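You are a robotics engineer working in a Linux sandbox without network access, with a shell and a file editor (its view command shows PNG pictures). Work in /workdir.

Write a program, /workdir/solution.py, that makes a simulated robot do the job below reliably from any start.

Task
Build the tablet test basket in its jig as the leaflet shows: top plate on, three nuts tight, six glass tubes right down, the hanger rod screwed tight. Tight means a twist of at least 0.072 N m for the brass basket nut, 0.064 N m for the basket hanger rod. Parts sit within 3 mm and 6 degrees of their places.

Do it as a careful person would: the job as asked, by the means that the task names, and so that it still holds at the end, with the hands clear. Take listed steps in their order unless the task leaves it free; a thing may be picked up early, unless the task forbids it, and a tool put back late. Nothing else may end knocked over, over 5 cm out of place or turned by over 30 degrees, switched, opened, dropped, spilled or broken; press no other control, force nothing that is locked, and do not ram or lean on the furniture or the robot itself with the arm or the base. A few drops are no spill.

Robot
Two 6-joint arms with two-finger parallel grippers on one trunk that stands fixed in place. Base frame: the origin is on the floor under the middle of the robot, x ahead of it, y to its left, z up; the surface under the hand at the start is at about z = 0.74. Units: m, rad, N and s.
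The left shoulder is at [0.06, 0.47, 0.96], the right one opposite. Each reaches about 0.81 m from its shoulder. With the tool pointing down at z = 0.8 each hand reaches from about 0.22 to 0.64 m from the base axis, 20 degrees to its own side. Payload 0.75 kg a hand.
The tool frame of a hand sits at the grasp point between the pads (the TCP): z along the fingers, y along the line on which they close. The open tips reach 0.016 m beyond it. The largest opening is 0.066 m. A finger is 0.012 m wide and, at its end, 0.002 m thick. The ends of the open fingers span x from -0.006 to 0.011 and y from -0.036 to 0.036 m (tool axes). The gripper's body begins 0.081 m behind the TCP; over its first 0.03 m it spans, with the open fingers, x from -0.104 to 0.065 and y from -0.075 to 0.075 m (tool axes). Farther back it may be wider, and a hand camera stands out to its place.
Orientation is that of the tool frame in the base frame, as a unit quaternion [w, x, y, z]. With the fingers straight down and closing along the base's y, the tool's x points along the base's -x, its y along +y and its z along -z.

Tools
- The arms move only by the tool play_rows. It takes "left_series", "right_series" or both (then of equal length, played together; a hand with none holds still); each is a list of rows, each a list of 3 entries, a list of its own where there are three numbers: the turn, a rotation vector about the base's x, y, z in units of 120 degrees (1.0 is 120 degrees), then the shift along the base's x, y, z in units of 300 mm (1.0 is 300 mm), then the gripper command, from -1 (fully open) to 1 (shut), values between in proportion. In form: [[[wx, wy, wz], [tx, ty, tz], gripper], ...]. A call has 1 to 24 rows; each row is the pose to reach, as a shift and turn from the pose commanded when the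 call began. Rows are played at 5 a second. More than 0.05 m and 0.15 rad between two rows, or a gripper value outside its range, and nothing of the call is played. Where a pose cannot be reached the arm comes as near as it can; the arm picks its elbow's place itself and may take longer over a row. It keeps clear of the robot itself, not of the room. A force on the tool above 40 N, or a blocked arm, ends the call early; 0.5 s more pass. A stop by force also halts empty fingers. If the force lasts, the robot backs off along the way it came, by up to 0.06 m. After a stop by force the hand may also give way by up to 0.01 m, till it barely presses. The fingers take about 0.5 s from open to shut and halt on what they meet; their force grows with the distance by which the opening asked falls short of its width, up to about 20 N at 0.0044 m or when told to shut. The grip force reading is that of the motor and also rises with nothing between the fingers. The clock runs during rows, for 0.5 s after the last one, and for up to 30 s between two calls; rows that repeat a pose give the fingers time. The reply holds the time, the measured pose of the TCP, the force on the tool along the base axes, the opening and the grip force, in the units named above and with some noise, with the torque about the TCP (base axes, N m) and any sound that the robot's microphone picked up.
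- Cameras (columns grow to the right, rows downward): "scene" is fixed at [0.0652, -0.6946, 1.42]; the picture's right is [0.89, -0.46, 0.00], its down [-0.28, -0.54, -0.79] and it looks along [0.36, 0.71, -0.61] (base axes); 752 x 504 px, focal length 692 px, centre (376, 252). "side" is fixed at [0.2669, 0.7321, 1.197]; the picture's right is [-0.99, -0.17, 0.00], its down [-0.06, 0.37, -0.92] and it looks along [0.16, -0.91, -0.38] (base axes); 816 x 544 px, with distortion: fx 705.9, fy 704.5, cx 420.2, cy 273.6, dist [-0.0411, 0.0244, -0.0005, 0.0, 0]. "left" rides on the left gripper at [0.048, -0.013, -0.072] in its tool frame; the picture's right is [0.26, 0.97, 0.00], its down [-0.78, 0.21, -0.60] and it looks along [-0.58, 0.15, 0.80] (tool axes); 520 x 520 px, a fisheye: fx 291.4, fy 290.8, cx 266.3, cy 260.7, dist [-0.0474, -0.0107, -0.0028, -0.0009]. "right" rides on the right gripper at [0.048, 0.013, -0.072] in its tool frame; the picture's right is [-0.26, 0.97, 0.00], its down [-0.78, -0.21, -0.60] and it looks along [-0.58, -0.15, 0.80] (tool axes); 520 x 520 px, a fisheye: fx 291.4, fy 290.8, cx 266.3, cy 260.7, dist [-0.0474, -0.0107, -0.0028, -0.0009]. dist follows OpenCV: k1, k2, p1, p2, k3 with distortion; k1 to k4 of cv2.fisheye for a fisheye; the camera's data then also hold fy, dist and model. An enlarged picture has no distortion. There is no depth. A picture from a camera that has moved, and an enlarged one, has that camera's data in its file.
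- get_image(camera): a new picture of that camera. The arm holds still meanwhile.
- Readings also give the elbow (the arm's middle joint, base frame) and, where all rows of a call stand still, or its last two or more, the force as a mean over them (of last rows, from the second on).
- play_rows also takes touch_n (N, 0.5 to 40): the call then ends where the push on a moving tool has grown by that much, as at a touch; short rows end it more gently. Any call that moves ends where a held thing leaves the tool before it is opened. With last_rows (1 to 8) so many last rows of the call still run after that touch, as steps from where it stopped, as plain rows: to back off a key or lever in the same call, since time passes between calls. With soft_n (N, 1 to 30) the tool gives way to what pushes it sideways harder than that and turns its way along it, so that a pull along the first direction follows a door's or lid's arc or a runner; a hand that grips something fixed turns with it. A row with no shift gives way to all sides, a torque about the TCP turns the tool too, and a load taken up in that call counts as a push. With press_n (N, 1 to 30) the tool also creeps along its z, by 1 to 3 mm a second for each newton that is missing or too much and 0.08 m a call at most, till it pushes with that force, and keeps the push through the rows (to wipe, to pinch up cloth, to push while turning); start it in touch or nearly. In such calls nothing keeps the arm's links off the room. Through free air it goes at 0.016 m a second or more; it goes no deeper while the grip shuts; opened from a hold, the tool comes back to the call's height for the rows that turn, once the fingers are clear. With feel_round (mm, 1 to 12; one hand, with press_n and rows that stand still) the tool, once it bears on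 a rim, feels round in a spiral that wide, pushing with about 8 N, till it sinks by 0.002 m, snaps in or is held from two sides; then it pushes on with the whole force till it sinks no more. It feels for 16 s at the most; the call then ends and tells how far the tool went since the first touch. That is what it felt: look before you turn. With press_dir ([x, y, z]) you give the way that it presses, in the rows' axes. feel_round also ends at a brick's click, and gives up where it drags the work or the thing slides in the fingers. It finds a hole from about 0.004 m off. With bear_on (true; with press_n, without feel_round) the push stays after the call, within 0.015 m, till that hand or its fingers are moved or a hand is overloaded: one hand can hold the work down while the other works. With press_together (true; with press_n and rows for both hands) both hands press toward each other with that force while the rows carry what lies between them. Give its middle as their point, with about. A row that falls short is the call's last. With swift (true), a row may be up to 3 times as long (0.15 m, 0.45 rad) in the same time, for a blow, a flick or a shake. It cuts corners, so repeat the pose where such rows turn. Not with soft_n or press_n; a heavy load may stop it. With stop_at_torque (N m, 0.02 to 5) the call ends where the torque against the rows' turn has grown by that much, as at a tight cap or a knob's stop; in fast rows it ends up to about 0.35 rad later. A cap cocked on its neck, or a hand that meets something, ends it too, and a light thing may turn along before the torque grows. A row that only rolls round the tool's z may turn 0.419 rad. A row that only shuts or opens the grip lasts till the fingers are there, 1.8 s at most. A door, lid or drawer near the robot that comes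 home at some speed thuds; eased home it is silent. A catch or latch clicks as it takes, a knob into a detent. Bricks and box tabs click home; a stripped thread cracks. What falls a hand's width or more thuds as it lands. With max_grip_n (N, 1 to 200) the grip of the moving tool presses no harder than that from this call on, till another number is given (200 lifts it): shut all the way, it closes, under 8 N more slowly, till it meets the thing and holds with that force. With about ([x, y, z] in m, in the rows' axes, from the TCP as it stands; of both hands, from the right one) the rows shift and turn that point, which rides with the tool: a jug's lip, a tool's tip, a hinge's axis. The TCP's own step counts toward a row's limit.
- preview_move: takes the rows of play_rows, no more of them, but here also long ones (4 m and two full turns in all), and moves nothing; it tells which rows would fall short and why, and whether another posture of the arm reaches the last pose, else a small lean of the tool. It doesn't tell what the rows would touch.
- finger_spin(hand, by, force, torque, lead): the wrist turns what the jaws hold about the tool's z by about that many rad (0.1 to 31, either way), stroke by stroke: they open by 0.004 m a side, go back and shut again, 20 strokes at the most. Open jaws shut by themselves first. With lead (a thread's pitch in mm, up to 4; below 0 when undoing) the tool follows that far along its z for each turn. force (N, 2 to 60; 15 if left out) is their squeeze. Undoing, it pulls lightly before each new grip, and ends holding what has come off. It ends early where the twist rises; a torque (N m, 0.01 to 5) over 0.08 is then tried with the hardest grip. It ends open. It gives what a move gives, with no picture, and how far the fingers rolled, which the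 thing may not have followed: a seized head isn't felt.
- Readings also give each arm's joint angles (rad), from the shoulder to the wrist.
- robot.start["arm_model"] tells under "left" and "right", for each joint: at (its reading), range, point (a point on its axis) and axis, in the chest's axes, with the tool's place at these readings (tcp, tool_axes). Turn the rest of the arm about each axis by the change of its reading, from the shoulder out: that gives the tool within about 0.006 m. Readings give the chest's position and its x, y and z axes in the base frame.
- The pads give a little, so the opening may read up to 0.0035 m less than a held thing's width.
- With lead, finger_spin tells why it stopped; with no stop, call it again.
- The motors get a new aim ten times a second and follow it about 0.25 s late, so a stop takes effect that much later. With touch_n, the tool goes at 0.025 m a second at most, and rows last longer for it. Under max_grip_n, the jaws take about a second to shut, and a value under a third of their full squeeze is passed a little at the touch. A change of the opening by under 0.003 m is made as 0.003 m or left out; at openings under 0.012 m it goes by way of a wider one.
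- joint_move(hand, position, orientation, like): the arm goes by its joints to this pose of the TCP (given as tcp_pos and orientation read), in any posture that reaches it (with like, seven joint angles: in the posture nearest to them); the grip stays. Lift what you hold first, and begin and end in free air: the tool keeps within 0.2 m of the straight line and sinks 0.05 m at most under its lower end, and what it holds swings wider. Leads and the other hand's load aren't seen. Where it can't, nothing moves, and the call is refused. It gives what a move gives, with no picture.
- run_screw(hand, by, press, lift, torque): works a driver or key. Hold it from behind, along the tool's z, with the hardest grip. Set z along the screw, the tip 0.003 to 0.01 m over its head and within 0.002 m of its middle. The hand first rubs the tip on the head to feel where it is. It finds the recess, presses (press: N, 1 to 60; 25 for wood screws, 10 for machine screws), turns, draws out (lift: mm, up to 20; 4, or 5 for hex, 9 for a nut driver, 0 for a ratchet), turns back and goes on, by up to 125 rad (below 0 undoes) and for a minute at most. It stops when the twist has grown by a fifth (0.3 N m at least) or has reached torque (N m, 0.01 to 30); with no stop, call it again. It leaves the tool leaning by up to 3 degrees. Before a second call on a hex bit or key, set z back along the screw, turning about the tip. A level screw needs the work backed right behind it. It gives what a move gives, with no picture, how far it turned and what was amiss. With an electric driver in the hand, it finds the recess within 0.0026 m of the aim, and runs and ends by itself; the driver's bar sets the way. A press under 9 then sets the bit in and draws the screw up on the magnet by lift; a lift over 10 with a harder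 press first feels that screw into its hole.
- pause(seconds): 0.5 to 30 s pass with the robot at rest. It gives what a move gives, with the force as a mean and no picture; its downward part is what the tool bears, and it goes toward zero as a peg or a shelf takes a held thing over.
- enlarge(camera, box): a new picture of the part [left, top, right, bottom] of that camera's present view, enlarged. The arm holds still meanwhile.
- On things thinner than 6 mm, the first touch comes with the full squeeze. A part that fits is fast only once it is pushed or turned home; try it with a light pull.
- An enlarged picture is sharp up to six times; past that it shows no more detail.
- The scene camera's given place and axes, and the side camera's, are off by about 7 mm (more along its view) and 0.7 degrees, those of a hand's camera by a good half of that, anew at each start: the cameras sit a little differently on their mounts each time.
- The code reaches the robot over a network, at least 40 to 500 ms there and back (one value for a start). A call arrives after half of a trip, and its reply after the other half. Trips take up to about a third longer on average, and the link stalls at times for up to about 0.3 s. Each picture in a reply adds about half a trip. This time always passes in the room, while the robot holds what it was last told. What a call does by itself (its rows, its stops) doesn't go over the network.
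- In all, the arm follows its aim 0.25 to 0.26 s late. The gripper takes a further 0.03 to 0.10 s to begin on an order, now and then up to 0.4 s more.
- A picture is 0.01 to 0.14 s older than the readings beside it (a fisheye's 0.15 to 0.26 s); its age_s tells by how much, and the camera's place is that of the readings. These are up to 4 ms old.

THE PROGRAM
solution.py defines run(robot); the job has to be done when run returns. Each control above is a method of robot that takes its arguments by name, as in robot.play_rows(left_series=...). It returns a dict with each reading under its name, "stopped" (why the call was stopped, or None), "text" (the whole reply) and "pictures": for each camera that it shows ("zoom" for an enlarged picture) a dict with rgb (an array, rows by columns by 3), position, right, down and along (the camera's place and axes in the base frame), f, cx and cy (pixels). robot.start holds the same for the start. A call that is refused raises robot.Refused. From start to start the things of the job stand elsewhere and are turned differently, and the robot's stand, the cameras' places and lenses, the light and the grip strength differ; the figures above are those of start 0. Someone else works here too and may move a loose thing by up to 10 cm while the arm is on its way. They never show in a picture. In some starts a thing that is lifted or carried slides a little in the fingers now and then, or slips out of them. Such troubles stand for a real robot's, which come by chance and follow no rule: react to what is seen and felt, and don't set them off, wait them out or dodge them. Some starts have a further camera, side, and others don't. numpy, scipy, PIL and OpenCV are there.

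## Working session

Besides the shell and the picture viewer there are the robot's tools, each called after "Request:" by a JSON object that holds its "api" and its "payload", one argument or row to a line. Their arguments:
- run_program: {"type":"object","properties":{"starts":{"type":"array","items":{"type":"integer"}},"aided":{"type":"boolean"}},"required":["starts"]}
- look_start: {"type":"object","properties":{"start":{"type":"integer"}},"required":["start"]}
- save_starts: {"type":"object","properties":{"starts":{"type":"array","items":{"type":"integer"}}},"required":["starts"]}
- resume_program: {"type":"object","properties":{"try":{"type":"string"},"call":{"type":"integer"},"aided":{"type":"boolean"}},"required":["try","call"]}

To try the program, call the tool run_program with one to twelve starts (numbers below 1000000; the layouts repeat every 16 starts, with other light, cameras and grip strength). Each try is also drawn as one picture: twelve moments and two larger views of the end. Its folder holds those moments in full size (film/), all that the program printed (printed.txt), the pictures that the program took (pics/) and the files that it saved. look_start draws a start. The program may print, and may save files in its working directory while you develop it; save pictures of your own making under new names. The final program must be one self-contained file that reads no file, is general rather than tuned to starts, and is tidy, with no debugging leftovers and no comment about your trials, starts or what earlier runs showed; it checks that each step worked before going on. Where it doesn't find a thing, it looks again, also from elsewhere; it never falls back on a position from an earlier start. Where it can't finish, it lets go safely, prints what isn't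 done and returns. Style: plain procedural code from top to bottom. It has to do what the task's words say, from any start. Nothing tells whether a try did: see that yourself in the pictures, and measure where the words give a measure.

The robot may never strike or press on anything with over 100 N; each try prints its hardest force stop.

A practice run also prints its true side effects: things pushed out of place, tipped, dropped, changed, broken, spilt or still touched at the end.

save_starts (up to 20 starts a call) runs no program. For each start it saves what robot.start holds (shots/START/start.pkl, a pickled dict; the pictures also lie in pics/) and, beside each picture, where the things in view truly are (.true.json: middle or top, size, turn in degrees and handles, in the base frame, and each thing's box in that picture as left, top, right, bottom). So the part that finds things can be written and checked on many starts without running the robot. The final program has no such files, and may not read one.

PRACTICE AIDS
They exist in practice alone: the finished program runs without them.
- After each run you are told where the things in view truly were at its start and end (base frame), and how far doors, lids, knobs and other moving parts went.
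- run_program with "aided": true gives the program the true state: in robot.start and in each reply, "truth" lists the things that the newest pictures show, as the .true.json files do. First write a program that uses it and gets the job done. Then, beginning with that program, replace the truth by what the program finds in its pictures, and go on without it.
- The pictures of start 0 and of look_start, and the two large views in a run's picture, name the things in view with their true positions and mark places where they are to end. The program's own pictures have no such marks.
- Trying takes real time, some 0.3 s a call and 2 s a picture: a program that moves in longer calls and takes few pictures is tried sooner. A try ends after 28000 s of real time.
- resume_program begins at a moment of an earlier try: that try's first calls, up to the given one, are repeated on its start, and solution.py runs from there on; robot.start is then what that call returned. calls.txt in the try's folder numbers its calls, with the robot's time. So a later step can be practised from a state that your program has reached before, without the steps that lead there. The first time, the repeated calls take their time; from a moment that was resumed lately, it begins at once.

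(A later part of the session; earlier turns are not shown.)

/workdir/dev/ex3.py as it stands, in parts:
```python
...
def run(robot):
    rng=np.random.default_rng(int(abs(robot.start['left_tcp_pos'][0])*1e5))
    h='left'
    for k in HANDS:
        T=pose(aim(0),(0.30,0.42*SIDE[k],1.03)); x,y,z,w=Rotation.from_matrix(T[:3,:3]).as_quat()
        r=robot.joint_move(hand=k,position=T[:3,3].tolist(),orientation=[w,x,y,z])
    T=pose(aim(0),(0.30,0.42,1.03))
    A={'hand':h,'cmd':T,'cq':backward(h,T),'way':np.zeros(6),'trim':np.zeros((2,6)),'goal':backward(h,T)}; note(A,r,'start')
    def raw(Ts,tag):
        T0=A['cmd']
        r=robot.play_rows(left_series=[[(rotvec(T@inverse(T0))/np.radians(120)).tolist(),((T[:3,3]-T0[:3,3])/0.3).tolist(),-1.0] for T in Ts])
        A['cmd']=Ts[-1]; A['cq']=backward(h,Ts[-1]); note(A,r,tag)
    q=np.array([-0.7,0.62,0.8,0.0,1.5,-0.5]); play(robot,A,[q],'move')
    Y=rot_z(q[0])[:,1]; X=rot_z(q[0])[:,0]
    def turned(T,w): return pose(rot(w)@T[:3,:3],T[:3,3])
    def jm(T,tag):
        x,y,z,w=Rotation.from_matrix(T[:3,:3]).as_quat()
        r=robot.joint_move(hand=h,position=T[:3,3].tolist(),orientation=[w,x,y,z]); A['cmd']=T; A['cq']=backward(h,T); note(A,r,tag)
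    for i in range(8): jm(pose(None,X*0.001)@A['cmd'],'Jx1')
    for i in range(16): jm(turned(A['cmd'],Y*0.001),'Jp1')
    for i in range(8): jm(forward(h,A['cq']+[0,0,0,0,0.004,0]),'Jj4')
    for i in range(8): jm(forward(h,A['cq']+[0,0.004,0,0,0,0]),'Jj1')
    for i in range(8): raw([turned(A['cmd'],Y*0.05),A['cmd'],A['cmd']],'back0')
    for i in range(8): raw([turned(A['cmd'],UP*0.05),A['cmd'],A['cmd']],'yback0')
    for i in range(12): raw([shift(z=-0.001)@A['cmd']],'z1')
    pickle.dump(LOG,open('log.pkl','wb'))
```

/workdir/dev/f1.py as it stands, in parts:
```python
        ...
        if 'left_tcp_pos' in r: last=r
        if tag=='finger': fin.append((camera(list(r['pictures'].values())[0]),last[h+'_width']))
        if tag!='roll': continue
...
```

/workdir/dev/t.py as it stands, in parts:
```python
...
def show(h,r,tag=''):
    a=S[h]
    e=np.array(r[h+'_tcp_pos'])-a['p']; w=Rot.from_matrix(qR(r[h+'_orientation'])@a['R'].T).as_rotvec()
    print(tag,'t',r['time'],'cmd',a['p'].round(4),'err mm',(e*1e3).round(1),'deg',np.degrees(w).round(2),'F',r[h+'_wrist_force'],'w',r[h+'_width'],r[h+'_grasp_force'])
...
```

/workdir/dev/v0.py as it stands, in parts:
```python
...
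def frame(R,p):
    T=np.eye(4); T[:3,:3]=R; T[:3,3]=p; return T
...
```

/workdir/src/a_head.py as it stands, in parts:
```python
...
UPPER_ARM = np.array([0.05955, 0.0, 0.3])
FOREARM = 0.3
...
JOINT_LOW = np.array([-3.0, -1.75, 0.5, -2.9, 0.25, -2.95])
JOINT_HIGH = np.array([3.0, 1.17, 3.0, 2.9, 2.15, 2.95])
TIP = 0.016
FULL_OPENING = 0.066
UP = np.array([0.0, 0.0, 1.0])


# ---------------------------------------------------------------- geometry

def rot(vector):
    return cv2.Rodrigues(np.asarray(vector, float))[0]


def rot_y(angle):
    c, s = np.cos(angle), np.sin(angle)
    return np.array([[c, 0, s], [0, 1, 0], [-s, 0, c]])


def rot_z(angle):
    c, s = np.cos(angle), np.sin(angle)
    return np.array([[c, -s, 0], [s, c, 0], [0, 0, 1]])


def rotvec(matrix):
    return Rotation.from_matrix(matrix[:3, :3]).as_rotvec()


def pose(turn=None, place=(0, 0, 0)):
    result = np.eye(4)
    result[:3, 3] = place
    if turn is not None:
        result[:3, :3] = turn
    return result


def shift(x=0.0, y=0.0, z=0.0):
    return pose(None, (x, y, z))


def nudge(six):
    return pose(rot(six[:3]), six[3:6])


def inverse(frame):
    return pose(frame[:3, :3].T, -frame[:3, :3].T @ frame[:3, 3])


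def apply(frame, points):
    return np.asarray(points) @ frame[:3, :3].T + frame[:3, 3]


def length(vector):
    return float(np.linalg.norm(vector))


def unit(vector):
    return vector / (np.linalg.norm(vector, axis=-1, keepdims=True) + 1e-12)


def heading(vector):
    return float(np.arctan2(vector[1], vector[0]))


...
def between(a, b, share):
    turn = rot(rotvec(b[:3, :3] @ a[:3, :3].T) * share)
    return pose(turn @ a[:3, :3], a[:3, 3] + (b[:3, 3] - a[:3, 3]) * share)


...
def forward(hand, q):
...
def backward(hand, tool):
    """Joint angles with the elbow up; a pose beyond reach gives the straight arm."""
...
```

View /workdir/dev/m.png

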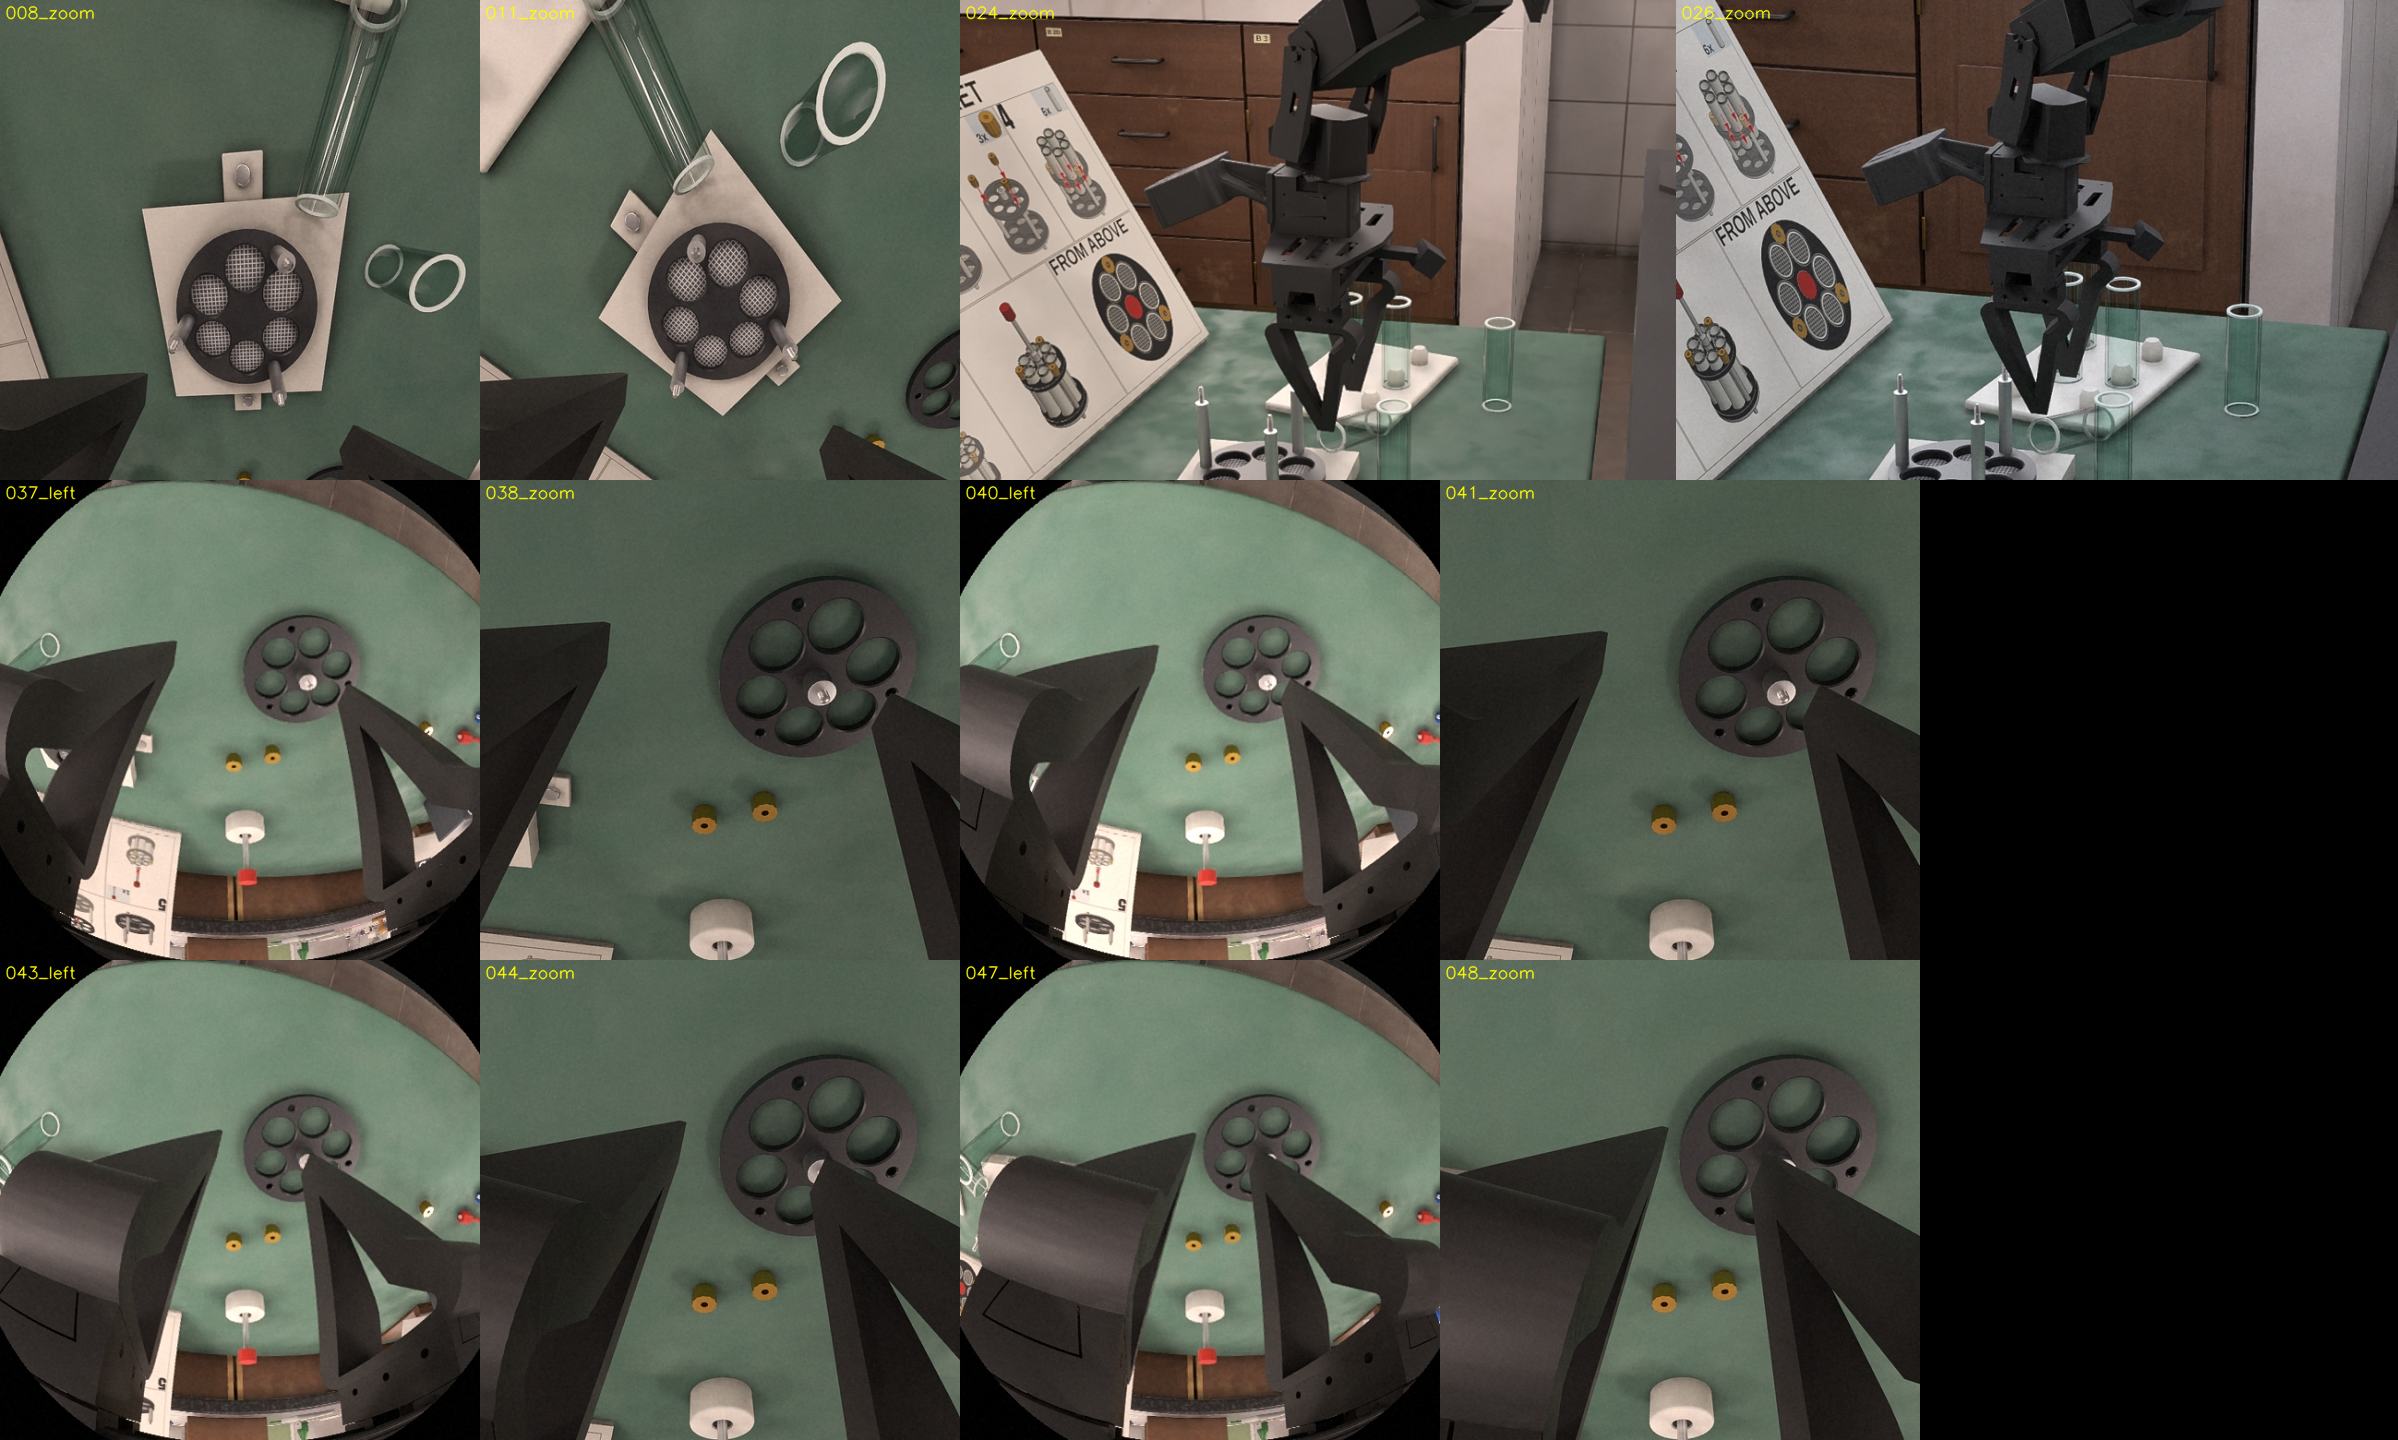

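```bash
cd /workdir/src; cat > b_arm.py <<'E'


def located(arm, q=None):
    """Where the tool truly is in the room when the joints read q."""
    q = arm["q"] if q is None else q
    return shift(*arm["error"][6:9]) @ forward(arm["hand"], q + arm["error"][:6])


def joints_for(arm, tool):
    return backward(arm["hand"], shift(*-arm["error"][6:9]) @ tool) - arm["error"][:6]


def within_reach(q):
    return bool((q > JOINT_LOW).all() and (q < JOINT_HIGH).all())


def lag(q, way):
    """How far the soft joints trail their command, from weight and from friction against their way."""
    forearm = rot_y(q[1] + q[2])
    tool = forearm @ rot_z(q[3]) @ rot_y(q[4])
    out = FOREARM * forearm[0, 2] + 0.07 * tool[0, 2]
    load = 1.6 * (rot_y(q[1]) @ UPPER_ARM)[0] + out
    pull = np.array([-tool[1, 2], tool[0, 2], 0.0])
    sag = np.array([0, 7.5 + 27 * load, 26 * out, 12 * pull @ forearm[:, 2], 20 * pull @ tool[:, 1], 0])
    drag = np.array([3.3, 3.5 + 27 * load, 9.5, 3.5, 2.5, 4.5])
    return (sag - way * drag) / 1000


# ---------------------------------------------------------------- moving

def new_arm(robot, hand):
    arm = {"robot": robot, "hand": hand, "error": np.zeros(9), "way": np.zeros(6), "grip": -1.0,
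           "lens": lens_of(robot.start["pictures"][hand]), "fixes": [], "held": None}
    take_reading(arm, robot.start)
    arm["mount"] = inverse(located(arm)) @ camera_pose(robot.start["pictures"][hand])
    return arm


def take_reading(arm, reply):
    hand = arm["hand"]
    turn = Rotation.from_quat(np.roll(reply[hand + "_orientation"], -1)).as_matrix()
    arm["q"] = backward(hand, pose(turn, reply[hand + "_tcp_pos"]))
    arm["width"] = reply[hand + "_width"]
    arm["force"] = np.array(reply[hand + "_wrist_force"])
    arm["torque"] = np.array(reply[hand + "_torque"])


def jump(arm, q):
    """Go by the joints to q. Afterwards the commanded pose is known again."""
    arm["command"] = q - lag(q, 0)
    tool = forward(arm["hand"], arm["command"])
    turn = np.roll(Rotation.from_matrix(tool[:3, :3]).as_quat(), 1)
    take_reading(arm, arm["robot"].joint_move(hand=arm["hand"], position=tool[:3, 3].tolist(), orientation=turn.tolist()))


def play(arm, steps, **options):
    """Play (joint command, grip) steps as rows. False if the robot stopped early."""
    hand, rows, last = arm["hand"], [], arm["command"]
    for command, grip in steps:
        a, b = forward(hand, last), forward(hand, command)
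        count = int(max(length(b[:3, 3] - a[:3, 3]) / 0.04, length(rotvec(b @ inverse(a))) / 0.13)) + 1
        rows += [(last + (command - last) * (i + 1) / count, grip) for i in range(count)]
        last = command
    for first in range(0, len(rows), 24):
        origin, series = forward(hand, arm["command"]), []
        for command, grip in rows[first:first + 24]:
            tool = forward(hand, command)
            series.append([(rotvec(tool @ inverse(origin)) / np.radians(120)).tolist(),
                           ((tool[:3, 3] - origin[:3, 3]) / 0.3).tolist(), float(grip)])
        reply = arm["robot"].play_rows(**{hand + "_series": series}, **options)
        take_reading(arm, reply)
        arm["command"], arm["grip"] = command, grip
        if reply["stopped"] or "out of reach" in reply["text"]:
            jump(arm, arm["q"])
            return False
    return True


def commands_for(arm, path, start):
    """Joint commands that lead the soft joints from start along the path."""
    commands, moved = [], np.zeros(6, bool)
    for q in path:
        moving = np.abs(q - start) > 0.0007
        arm["way"] = np.where(moving, np.sign(q - start), arm["way"])
        start, moved = np.where(moving, q, start), moved | moving
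        commands.append(np.where(moved, q - lag(q, arm["way"]), arm["command"]))
    return commands


def follow(arm, path, grip=None, hold=1, **options):
    commands = commands_for(arm, path, arm["q"])
    grip = arm["grip"] if grip is None else grip
    return play(arm, [(command, grip) for command in commands + commands[-1:] * hold], **options)


def straight(arm, start, goal, step):
    count = int(max(length(goal[:3, 3] - start[:3, 3]) / step, length(rotvec(goal @ inverse(start))) / 0.1)) + 1
    return [joints_for(arm, between(start, goal, (i + 1) / count)) for i in range(count)]


def by_joints(start, goal):
    count = int(np.abs((goal - start) * [1.6, 1.6, 1.2, 1, 1, 1]).max() / 0.11) + 1
    return [start + (goal - start) * (i + 1) / count for i in range(count)]


def glide(arm, goal, step=0.006, **options):
    return follow(arm, straight(arm, located(arm), goal, step), **options)


def grip_for(opening):
    return float(np.clip(1 - 2 * opening / FULL_OPENING, -1, 1))


def set_fingers(arm, opening, **options):
    return play(arm, [(arm["command"], grip_for(opening))] * 2, **options)
E
cat > c_see.py <<'E'


# ---------------------------------------------------------------- pictures

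def lens_of(picture):
    fisheye = picture.get("model") == "fisheye"
    return {"focal": np.array([picture["f"], picture.get("fy", picture["f"])]),
            "centre": np.array([picture["cx"], picture["cy"]]) - 0.5,
            "bend": [*picture["dist"][::-1], 1.0] if fisheye else None,
            "size": np.array(picture["rgb"].shape[1::-1])}


def camera_pose(picture):
    u, _, v = np.linalg.svd(np.array([picture["right"], picture["down"], picture["along"]]).T)
    return pose(u @ v, picture["position"])


def pixels(view, points):
    local = apply(inverse(view["camera"]), points)
    if view["bend"] is None:
        scale = 1 / np.maximum(local[..., 2], 1e-4)
    else:
        radius = np.hypot(local[..., 0], local[..., 1]) + 1e-9
        angle = np.arctan2(radius, local[..., 2])
        scale = angle * np.polyval(view["bend"], angle ** 2) / radius
    return local[..., :2] * scale[..., None] * view["focal"] + view["centre"]


def sample(image, spots):
    spots = np.clip(spots, -9, 9999).astype(np.float32)
    return cv2.remap(image, spots, None, cv2.INTER_LINEAR)


def snap(arm, box):
    """An enlarged picture of the hand's camera, with the posture it was taken in."""
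    picture = arm["robot"].enlarge(camera=arm["hand"], box=[int(side) for side in box])["pictures"]["zoom"]
    image = cv2.GaussianBlur(np.sqrt(picture["rgb"].astype(np.float32) / 255), (0, 0), 0.7)
    return stand({**lens_of(picture), "image": image, "q": arm["q"], "width": arm["width"], "slopes": {}}, arm)


def stand(view, arm):
    view["tool"] = located(arm, view["q"])
    view["camera"] = view["tool"] @ arm["mount"]
    return view


def look_at(arm, centre, radius):
    """A picture that just holds the ball round centre."""
    lens = {**arm["lens"], "camera": located(arm) @ arm["mount"]}
    half = np.clip(lens["focal"][0] * radius / length(centre - lens["camera"][:3, 3]), 45, 175)
    middle = np.clip(pixels(lens, centre), half, lens["size"] - half)
    return snap(arm, [*(middle - half), *(middle + half)])


def in_sight(view, points, margin=0.0015):
    """Which points lie in the picture and not behind a finger."""
    spots = pixels(view, points)
    seen = ((spots > 3) & (spots < view["size"] - 4)).all(-1)
    to_tool = inverse(view["tool"])
    eye = apply(to_tool, view["camera"][:3, 3]) - [0, 0, TIP]
    rays = apply(to_tool, points) - [0, 0, TIP] - eye
    for side in (1, -1):
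        faces = np.array([[0, 0, 1], [-1, 0, 0.355], [1, 0, 0.25], [0, -side, 0], [0, side, 0.55]])
        room = np.array([0, 0.0014, 0.0084, -view["width"] / 2, view["width"] / 2 + 0.002]) + margin - faces @ eye
        rates = rays @ faces.T
        hits = room / np.where(np.abs(rates) < 1e-9, 1e-9, rates)
        seen &= np.where(rates < 0, hits, 0).max(-1) > np.where(rates > 0, hits, 1).min(-1)
    return seen


# ---------------------------------------------------------------- outlines
# An outline is an array of edge points: place, tangent, and the way to the brighter side (zero if unknown).

def circle(eye, radius, z, centre=(0, 0), count=24, arc=(0, 180), bright=0):
    """arc is in degrees from the side that faces the eye; bright is 1 outside and -1 inside."""
    half = np.radians(arc[0] + (np.arange(count // 2) + 0.5) / (count // 2) * (arc[1] - arc[0]))
    angles = heading(eye[:2] - centre) + np.r_[half, -half]
    out = np.stack([np.cos(angles), np.sin(angles), 0 * angles], 1)
    return np.stack([[*centre, z] + radius * out, out[:, [1, 0, 2]] * [-1, 1, 0], bright * out], 1)


def segment(start, end, count, bright=(0, 0, 0)):
    start, end = np.array(start, float), np.array(end, float)
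    places = start + (np.arange(count)[:, None] + 0.5) / count * (end - start)
    return np.stack([places, 0 * places + unit(end - start), 0 * places + bright], 1)


def flanks(eye, radius, low, high, centre=(0, 0), count=8, bright=0):
    """The two sides of a cylinder as the eye sees them."""
    spread = np.arccos(min(radius / (length(eye[:2] - centre) + 1e-9), 1))
    lines = []
    for angle in heading(eye[:2] - centre) + np.array([spread, -spread]):
        out = np.array([np.cos(angle), np.sin(angle), 0])
        lines.append(segment([*centre, low] + radius * out, [*centre, high] + radius * out, count, bright * out))
    return np.vstack(lines)


def finger_edges(eye, width):
    lines = []
    for side in (1, -1):
        y = side * width / 2
        lines.append(segment((0.0084, y + side * 0.002, TIP), (0.01449, y + side * 0.01505, TIP - 0.03), 14))
        if side * eye[1] < width / 2 - 0.002:
            lines.append(segment((-0.0014, y, TIP), (-0.0227, y + side * 0.00588, TIP - 0.06), 20))
            lines.append(segment((0.0006, y, TIP), (0.0064, y, TIP), 5))
    return np.vstack(lines)


def jig_edges(eye):
    lines = [circle(eye, 0.0489, 0.010, count=60, arc=(70, 180), bright=1), circle(eye, 0.0489, 0.003, count=36, arc=(0, 75), bright=1)]
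    for quarter in range(4):
        out, along = rot_z(quarter * np.pi / 2)[:, :2].T * JIG_HALF
        lines.append(segment(out - along, out + along, 24, -unit(out)))
        if eye @ unit(out) > JIG_HALF + 0.01:
            for end in (1, -1):
                lines.append(segment(out + end * along - JIG_TOP * UP, out + 0.3 * end * along - JIG_TOP * UP, 8))
    for post in POSTS:
        lines += [flanks(eye, 0.0045, 0.010, SHOULDER, post, 12), circle(eye, 0.0045, SHOULDER, post, 12),
                  flanks(eye, 0.00185, SHOULDER + 0.003, STUD_TOP - 0.001, post, 6)]
    for socket in SOCKETS:
        lines += [circle(eye, 0.01375, 0.010, socket, 20), circle(eye, 0.013, FLOOR, socket, 8, (120, 180))]
    return np.vstack(lines)


def plate_edges(eye):
    lines = [circle(eye, 0.049, PLATE_TOP, count=50, arc=(70, 180), bright=1), circle(eye, 0.049, 0, count=36, arc=(0, 80), bright=1),
             circle(eye, 0.007, BOSS_TOP, count=20, bright=-1)]
    for socket in SOCKETS:
        lines += [circle(eye, 0.0136, PLATE_TOP, socket, 24), circle(eye, 0.013, 0, socket, 12, (110, 180))]
    return np.vstack(lines + [circle(eye, 0.0033, PLATE_TOP, post, 12) for post in POSTS])


def nut_edges(eye):
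    top = eye[2] > 0.0065
    return np.vstack([circle(eye, 0.0076, NUT_TOP, count=40), flanks(eye, 0.0076, 0.004, NUT_TOP - 0.001),
                      circle(eye, 0.0076, 0.003, count=40), circle(eye, 0.0064, 0, count=30),
                      circle(eye, 0.00225, NUT_TOP if top else 0, count=16, bright=1)])


def rod_edges(eye):
    return np.vstack([circle(eye, 0.0109, ROD_TOP, count=40), circle(eye, 0.0109, KNOB_FOOT, count=40),
                      flanks(eye, 0.0109, KNOB_FOOT + 0.001, ROD_TOP - 0.001), flanks(eye, 0.004, 0.015, KNOB_FOOT, count=20)])


def stand_edges(eye):
    return np.vstack([flanks(eye, 0.026, 0.002, 0.023, bright=-1), circle(eye, 0.026, 0, count=24, arc=(0, 80), bright=-1),
                      circle(eye, 0.0255, 0.026, count=24, arc=(100, 180), bright=-1), circle(eye, 0.0087, 0.026, count=20)])


def tube_edges(eye):
    lines = [flanks(eye, TUBE_RADIUS, 0.004, TUBE_TOP - 0.004, count=12)]
    for z in (0, TUBE_TOP):
        facing = (eye[2] > z) == (z > 0)
        lines += [circle(eye, TUBE_RADIUS, z, count=18, arc=(90, 180) if facing else (0, 90), bright=-1),
                  circle(eye, 0.0103, z, count=18, arc=(0, 90) if facing else (90, 180), bright=1)]
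    return np.vstack(lines)


EDGES = {"jig": jig_edges, "plate": plate_edges, "nut": nut_edges, "rod": rod_edges, "stand": stand_edges, "tube": tube_edges}

# The opaque cylinders of each kind: centre, radius, bottom, top, centres of tube holes.
DRUMS = {"jig": [((0, 0), 0.0489, 0, 0.010, SOCKETS)] + [(post, 0.0045, 0.010, SHOULDER, ()) for post in POSTS],
         "plate": [((0, 0), 0.049, 0, PLATE_TOP, SOCKETS), ((0, 0), 0.007, PLATE_TOP, BOSS_TOP, ())],
         "nut": [((0, 0), 0.0076, 0.003, NUT_TOP, ()), ((0, 0), 0.0064, 0, 0.003, ())],
         "rod": [((0, 0), 0.0109, KNOB_FOOT, ROD_TOP, ()), ((0, 0), 0.004, 0, KNOB_FOOT, ())],
         "stand": [((0, 0), 0.026, 0, 0.026, ())], "tube": []}


def hidden(thing, eye, points, margin=0.0002):
    to_thing = inverse(thing["pose"])
    points = apply(to_thing, points)
    rays = apply(to_thing, eye) - points + 1e-9
    result = np.zeros(len(points), bool)
    for centre, radius, bottom, top, holes in DRUMS[thing["kind"]]:
        ends = np.sort((np.array([[bottom + margin], [top - margin]]) - points[:, 2]) / rays[:, 2], 0).clip(0, 1)
        flat = points[:, :2] - centre
        nearest = np.clip(-(flat * rays[:, :2]).sum(1) / (rays[:, :2] ** 2).sum(1), *ends)
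        hit = (ends[0] < ends[1]) & (((flat + nearest[:, None] * rays[:, :2]) ** 2).sum(1) < (radius - margin) ** 2)
        for hole in holes:
            hit &= (((flat + ends[..., None] * rays[:, :2] - hole) ** 2).sum(2) > 0.0139 ** 2).any(0)
        result |= hit
    return result


def carried(frame, edges):
    return edges @ frame[:3, :3].T + np.outer([1, 0, 0], frame[:3, 3])


def moved(things, move):
    return [{**thing, "pose": move @ thing["pose"]} for thing in things]


def outline(view, things, others=()):
    """The edges of the things that the view should show."""
    eye = view["camera"][:3, 3]
    edges = np.vstack([carried(thing["pose"], EDGES[thing["kind"]](apply(inverse(thing["pose"]), eye))) for thing in things])
    edges = edges[in_sight(view, edges[:, 0])]
    for thing in [*things, *others]:
        edges = edges[~hidden(thing, eye, edges[:, 0])]
    return edges


# ---------------------------------------------------------------- matching outlines to pictures

def edge_pixels(view, edges):
    """Pixel, unit normal toward the brighter side, and whether that side is known."""
    spots = pixels(view, edges[:, 0])
    normals = unit(pixels(view, edges[:, 0] + 1e-4 * edges[:, 1]) - spots)[:, ::-1] * [1, -1]
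    lean = ((pixels(view, edges[:, 0] + 1e-4 * edges[:, 2]) - spots) * normals).sum(1)
    return spots, np.where(lean[:, None] < 0, -normals, normals), np.abs(lean) > 1e-4


def nearest_edges(view, spots, normals, signed, reach):
    """Offset along each normal to the best edge in the picture, and its contrast."""
    offsets = np.arange(-np.ceil(reach) - 1, np.ceil(reach) + 1.01, 0.5)
    lines = spots[:, None] + offsets[:, None] * normals[:, None]
    aside = (normals[:, ::-1] * [1, -1])[:, None]
    profile = sum(sample(view["image"], lines + k * aside) for k in (-1.2, 0, 1.2)) / 3
    change = profile[:, 2:] - profile[:, :-2]
    contrast = np.linalg.norm(change, axis=2) * ~(signed[:, None] & (change.sum(2) < 0))
    before, here, after = contrast[:, :-2], contrast[:, 1:-1], contrast[:, 2:]
    merit = np.sqrt(here) * ((here >= before) & (here > after)) * np.exp(-(offsets[2:-2] / reach) ** 2)
    best = np.arange(len(spots)), merit.argmax(1)
    bend = np.minimum(before[best] - 2 * here[best] + after[best], -1e-9)
    return offsets[2:-2][best[1]] + np.clip(0.25 * (before[best] - after[best]) / bend, -0.5, 0.5), here[best] * (merit[best] > 0)


def fit(views, shape, pivot, spread, reach):
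    """The rigid move that lays shape(view, move) on the pictures' edges, and the share of edges that match.

    spread is how far the move may turn about and shift along the axes of the pivot; reach is the first search range.
    """
    six, spread = np.zeros(6), np.array(spread, float) + 1e-7
    for share in (1, 0.7, 0.45, 0.28, 0.15, 0, 0):
        now = pivot @ nudge(six)
        rows, gaps, weights = [np.zeros((0, 6))], [[]], [[]]
        widest = 2.0
        for view in views:
            edges = shape(view, now @ inverse(pivot))
            if len(edges) < 8:
                continue
            spots, normals, signed = edge_pixels(view, edges)
            slopes = np.stack([((pixels(view, edges[:, 0] + 1e-5 * axis) - spots) * normals).sum(1) / 1e-5 for axis in pivot[:3, :3].T], 1)
            width = max(share * reach * np.median(np.linalg.norm(slopes, axis=1)), 2.0)
            gap, contrast = nearest_edges(view, spots, normals, signed, width)
            levers = (edges[:, 0] - now[:3, 3]) @ pivot[:3, :3]
            rows.append(np.hstack([np.cross(levers, slopes), slopes]) * spread)
            gaps.append(gap)
            weights.append(np.clip((contrast - 0.008) / 0.04, 0, 1))
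            widest = max(widest, width)
        rows, gaps, weights = np.vstack(rows), np.concatenate(gaps), np.concatenate(weights)
        step = np.zeros(6)
        for turn in range(6):
            scale = max(widest * 0.6 * 0.7 ** turn, 0.6)
            trust = weights / (1 + ((gaps - rows @ step) / scale) ** 2) ** 2 / (4 * scale ** 2)
            step = np.linalg.solve(rows.T @ (trust[:, None] * rows) + np.eye(6), rows.T @ (trust * gaps) - six / spread)
        six = six + step * spread
    matched = (np.abs(gaps - rows @ step) < 0.9) * np.minimum(3 * weights, 1)
    return pivot @ nudge(six) @ inverse(pivot), matched.sum() / max(len(matched), 30)


def slope_field(view, blur):
    """Direction of the picture's edges as a doubled angle, at full length from a modest contrast on."""
    blur = max(round(blur * 2) / 2, 0.5)
    if blur not in view["slopes"]:
        view["slopes"][blur] = doubled_slopes(cv2.GaussianBlur(view["image"], (0, 0), blur), 0.05 / (1 + blur))
    return view["slopes"][blur]


def doubled_slopes(image, full):
    across, down = cv2.Sobel(image, -1, 1, 0, scale=1 / 8), cv2.Sobel(image, -1, 0, 1, scale=1 / 8)
    field = np.dstack([(across * across - down * down).sum(2), (2 * across * down).sum(2)])
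    power = np.linalg.norm(field, axis=2, keepdims=True)
    return field / (power + full ** 2)


def scan(views, things, others, turns, span, step):
    """The best of all level shifts within span, for each of the turns about the first thing."""
    ticks = np.arange(-round(span / step), round(span / step) + 1) * step
    shifts = np.stack(np.meshgrid(ticks, ticks, [0.0]), -1).reshape(-1, 3)
    pivot, best = pose(None, things[0]["pose"][:3, 3]), (-np.inf, None)
    for turn in turns:
        move = pivot @ pose(turn) @ inverse(pivot)
        total, count = np.zeros(len(shifts)), 0
        for view in views:
            edges = outline(view, moved(things, move), others)
            edges = edges[::len(edges) // 150 + 1]
            if len(edges) < 8:
                continue
            normals = edge_pixels(view, edges)[1]
            wanted = np.stack([normals[:, 0] ** 2 - normals[:, 1] ** 2, 2 * normals[:, 0] * normals[:, 1]], 1)
            blur = 0.45 * step * view["focal"][0] / length(edges[:, 0].mean(0) - view["camera"][:3, 3])
            total += np.einsum("spk,pk->s", sample(slope_field(view, blur), pixels(view, shifts[:, None] + edges[:, 0])), wanted)
            count += len(edges)
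        total /= max(count, 30)
        if total.max() > best[0]:
            best = (total.max(), shift(*shifts[total.argmax()]) @ move)
    return best[1]


def match(views, things, others, spread, reach, pivot=None):
    """Fit things as one body. Returns its move and the share of its edges that match."""
    pivot = things[0]["pose"] if pivot is None else pivot
    return fit(views, lambda view, move: outline(view, moved(things, move), others), pivot, spread, reach)
E
python3 - <<'E'
s=open('/workdir/src/a_head.py').read()
s=s.replace('''UP = np.array([0.0, 0.0, 1.0])

''','''UP = np.array([0.0, 0.0, 1.0])

# ---------------------------------------------------------------- the parts
# Each part has its origin in the middle of its foot and z along its axis; the jig's origin is in its top face.

TABLE = 0.74
JIG_HALF, JIG_TOP = 0.062, 0.016
FLOOR, SHOULDER, STUD_TOP = 0.0032, 0.062, 0.0745
POSTS = [0.041 * np.array([np.cos(a), np.sin(a)]) for a in np.radians([0, 120, 240])]
SOCKETS = [0.0285 * np.array([np.cos(a), np.sin(a)]) for a in np.radians([30, 90, 150, 210, 270, 330])]
PLATE_TOP, BOSS_TOP, BOSS_STUD_TOP = 0.0065, 0.0183, 0.024
NUT_TOP = 0.013
TUBE_RADIUS, TUBE_TOP = 0.012, 0.0775
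KNOB_FOOT, ROD_TOP = 0.074, 0.090

''',1)
open('/workdir/src/a_head.py','w').write(s)
E
cd /workdir; python3 - <<'E'
import json,glob
for f in ['runs/007_start1/pics/038_zoom.json','runs/007_start1/pics/008_zoom.json','runs/007_start1/pics/037_left.json']:
    print(open(f).read()[:700].replace('\n',''))
E
head -30 runs/007_start1/calls.txt | cut -c1-200
```

```text
{"position": [0.2518, 0.2683, 0.9347], "right": [-0.2534, 0.967, 0.0256], "down": [0.7904, 0.1918, 0.5818], "along": [0.5577, 0.1677, -0.8129], "f": 449.6, "cx": 262.9, "cy": 296.3, "age_s": 0.205}
{"position": [0.4399, 0.0811, 1.0024], "right": [-0.999, 0.0431, 0.0138], "down": [0.0428, 0.7963, 0.6034], "along": [0.015, 0.6034, -0.7974], "f": 329.8, "cx": 249.2, "cy": 508.2, "age_s": 0.222}
{"position": [0.2518, 0.2683, 0.9347], "right": [-0.2534, 0.967, 0.0256], "down": [0.7904, 0.1918, 0.5818], "along": [0.5577, 0.1677, -0.8129], "f": 291.4, "cx": 266.3, "cy": 260.7, "fy": 290.8, "dist": [-0.0474, -0.0107, -0.0028, -0.0009], "model": "fisheye", "age_s": 0.205}
1 1.3 s joint_move
2 3.8 s joint_move
3 3.9 s enlarge
4 4.0 s enlarge
5 6.4 s play_rows
6 10.8 s play_rows
7 10.8 s enlarge
8 13.2 s play_rows
9 13.3 s enlarge
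10 15.7 s play_rows
11 15.8 s enlarge
12 18.2 s play_rows
13 18.3 s enlarge
14 20.7 s play_rows
15 20.8 s enlarge
16 23.2 s play_rows
17 23.2 s enlarge
18 28.8 s play_rows
19 29.5 s play_rows
20 29.6 s enlarge
21 29.7 s enlarge
22 29.8 s enlarge
23 29.9 s enlarge
24 33.7 s play_rows
25 33.8 s enlarge
26 33.9 s enlarge
27 34.0 s enlarge
28 34.1 s enlarge
29 37.9 s play_rows
30 39.3 s play_rows
```

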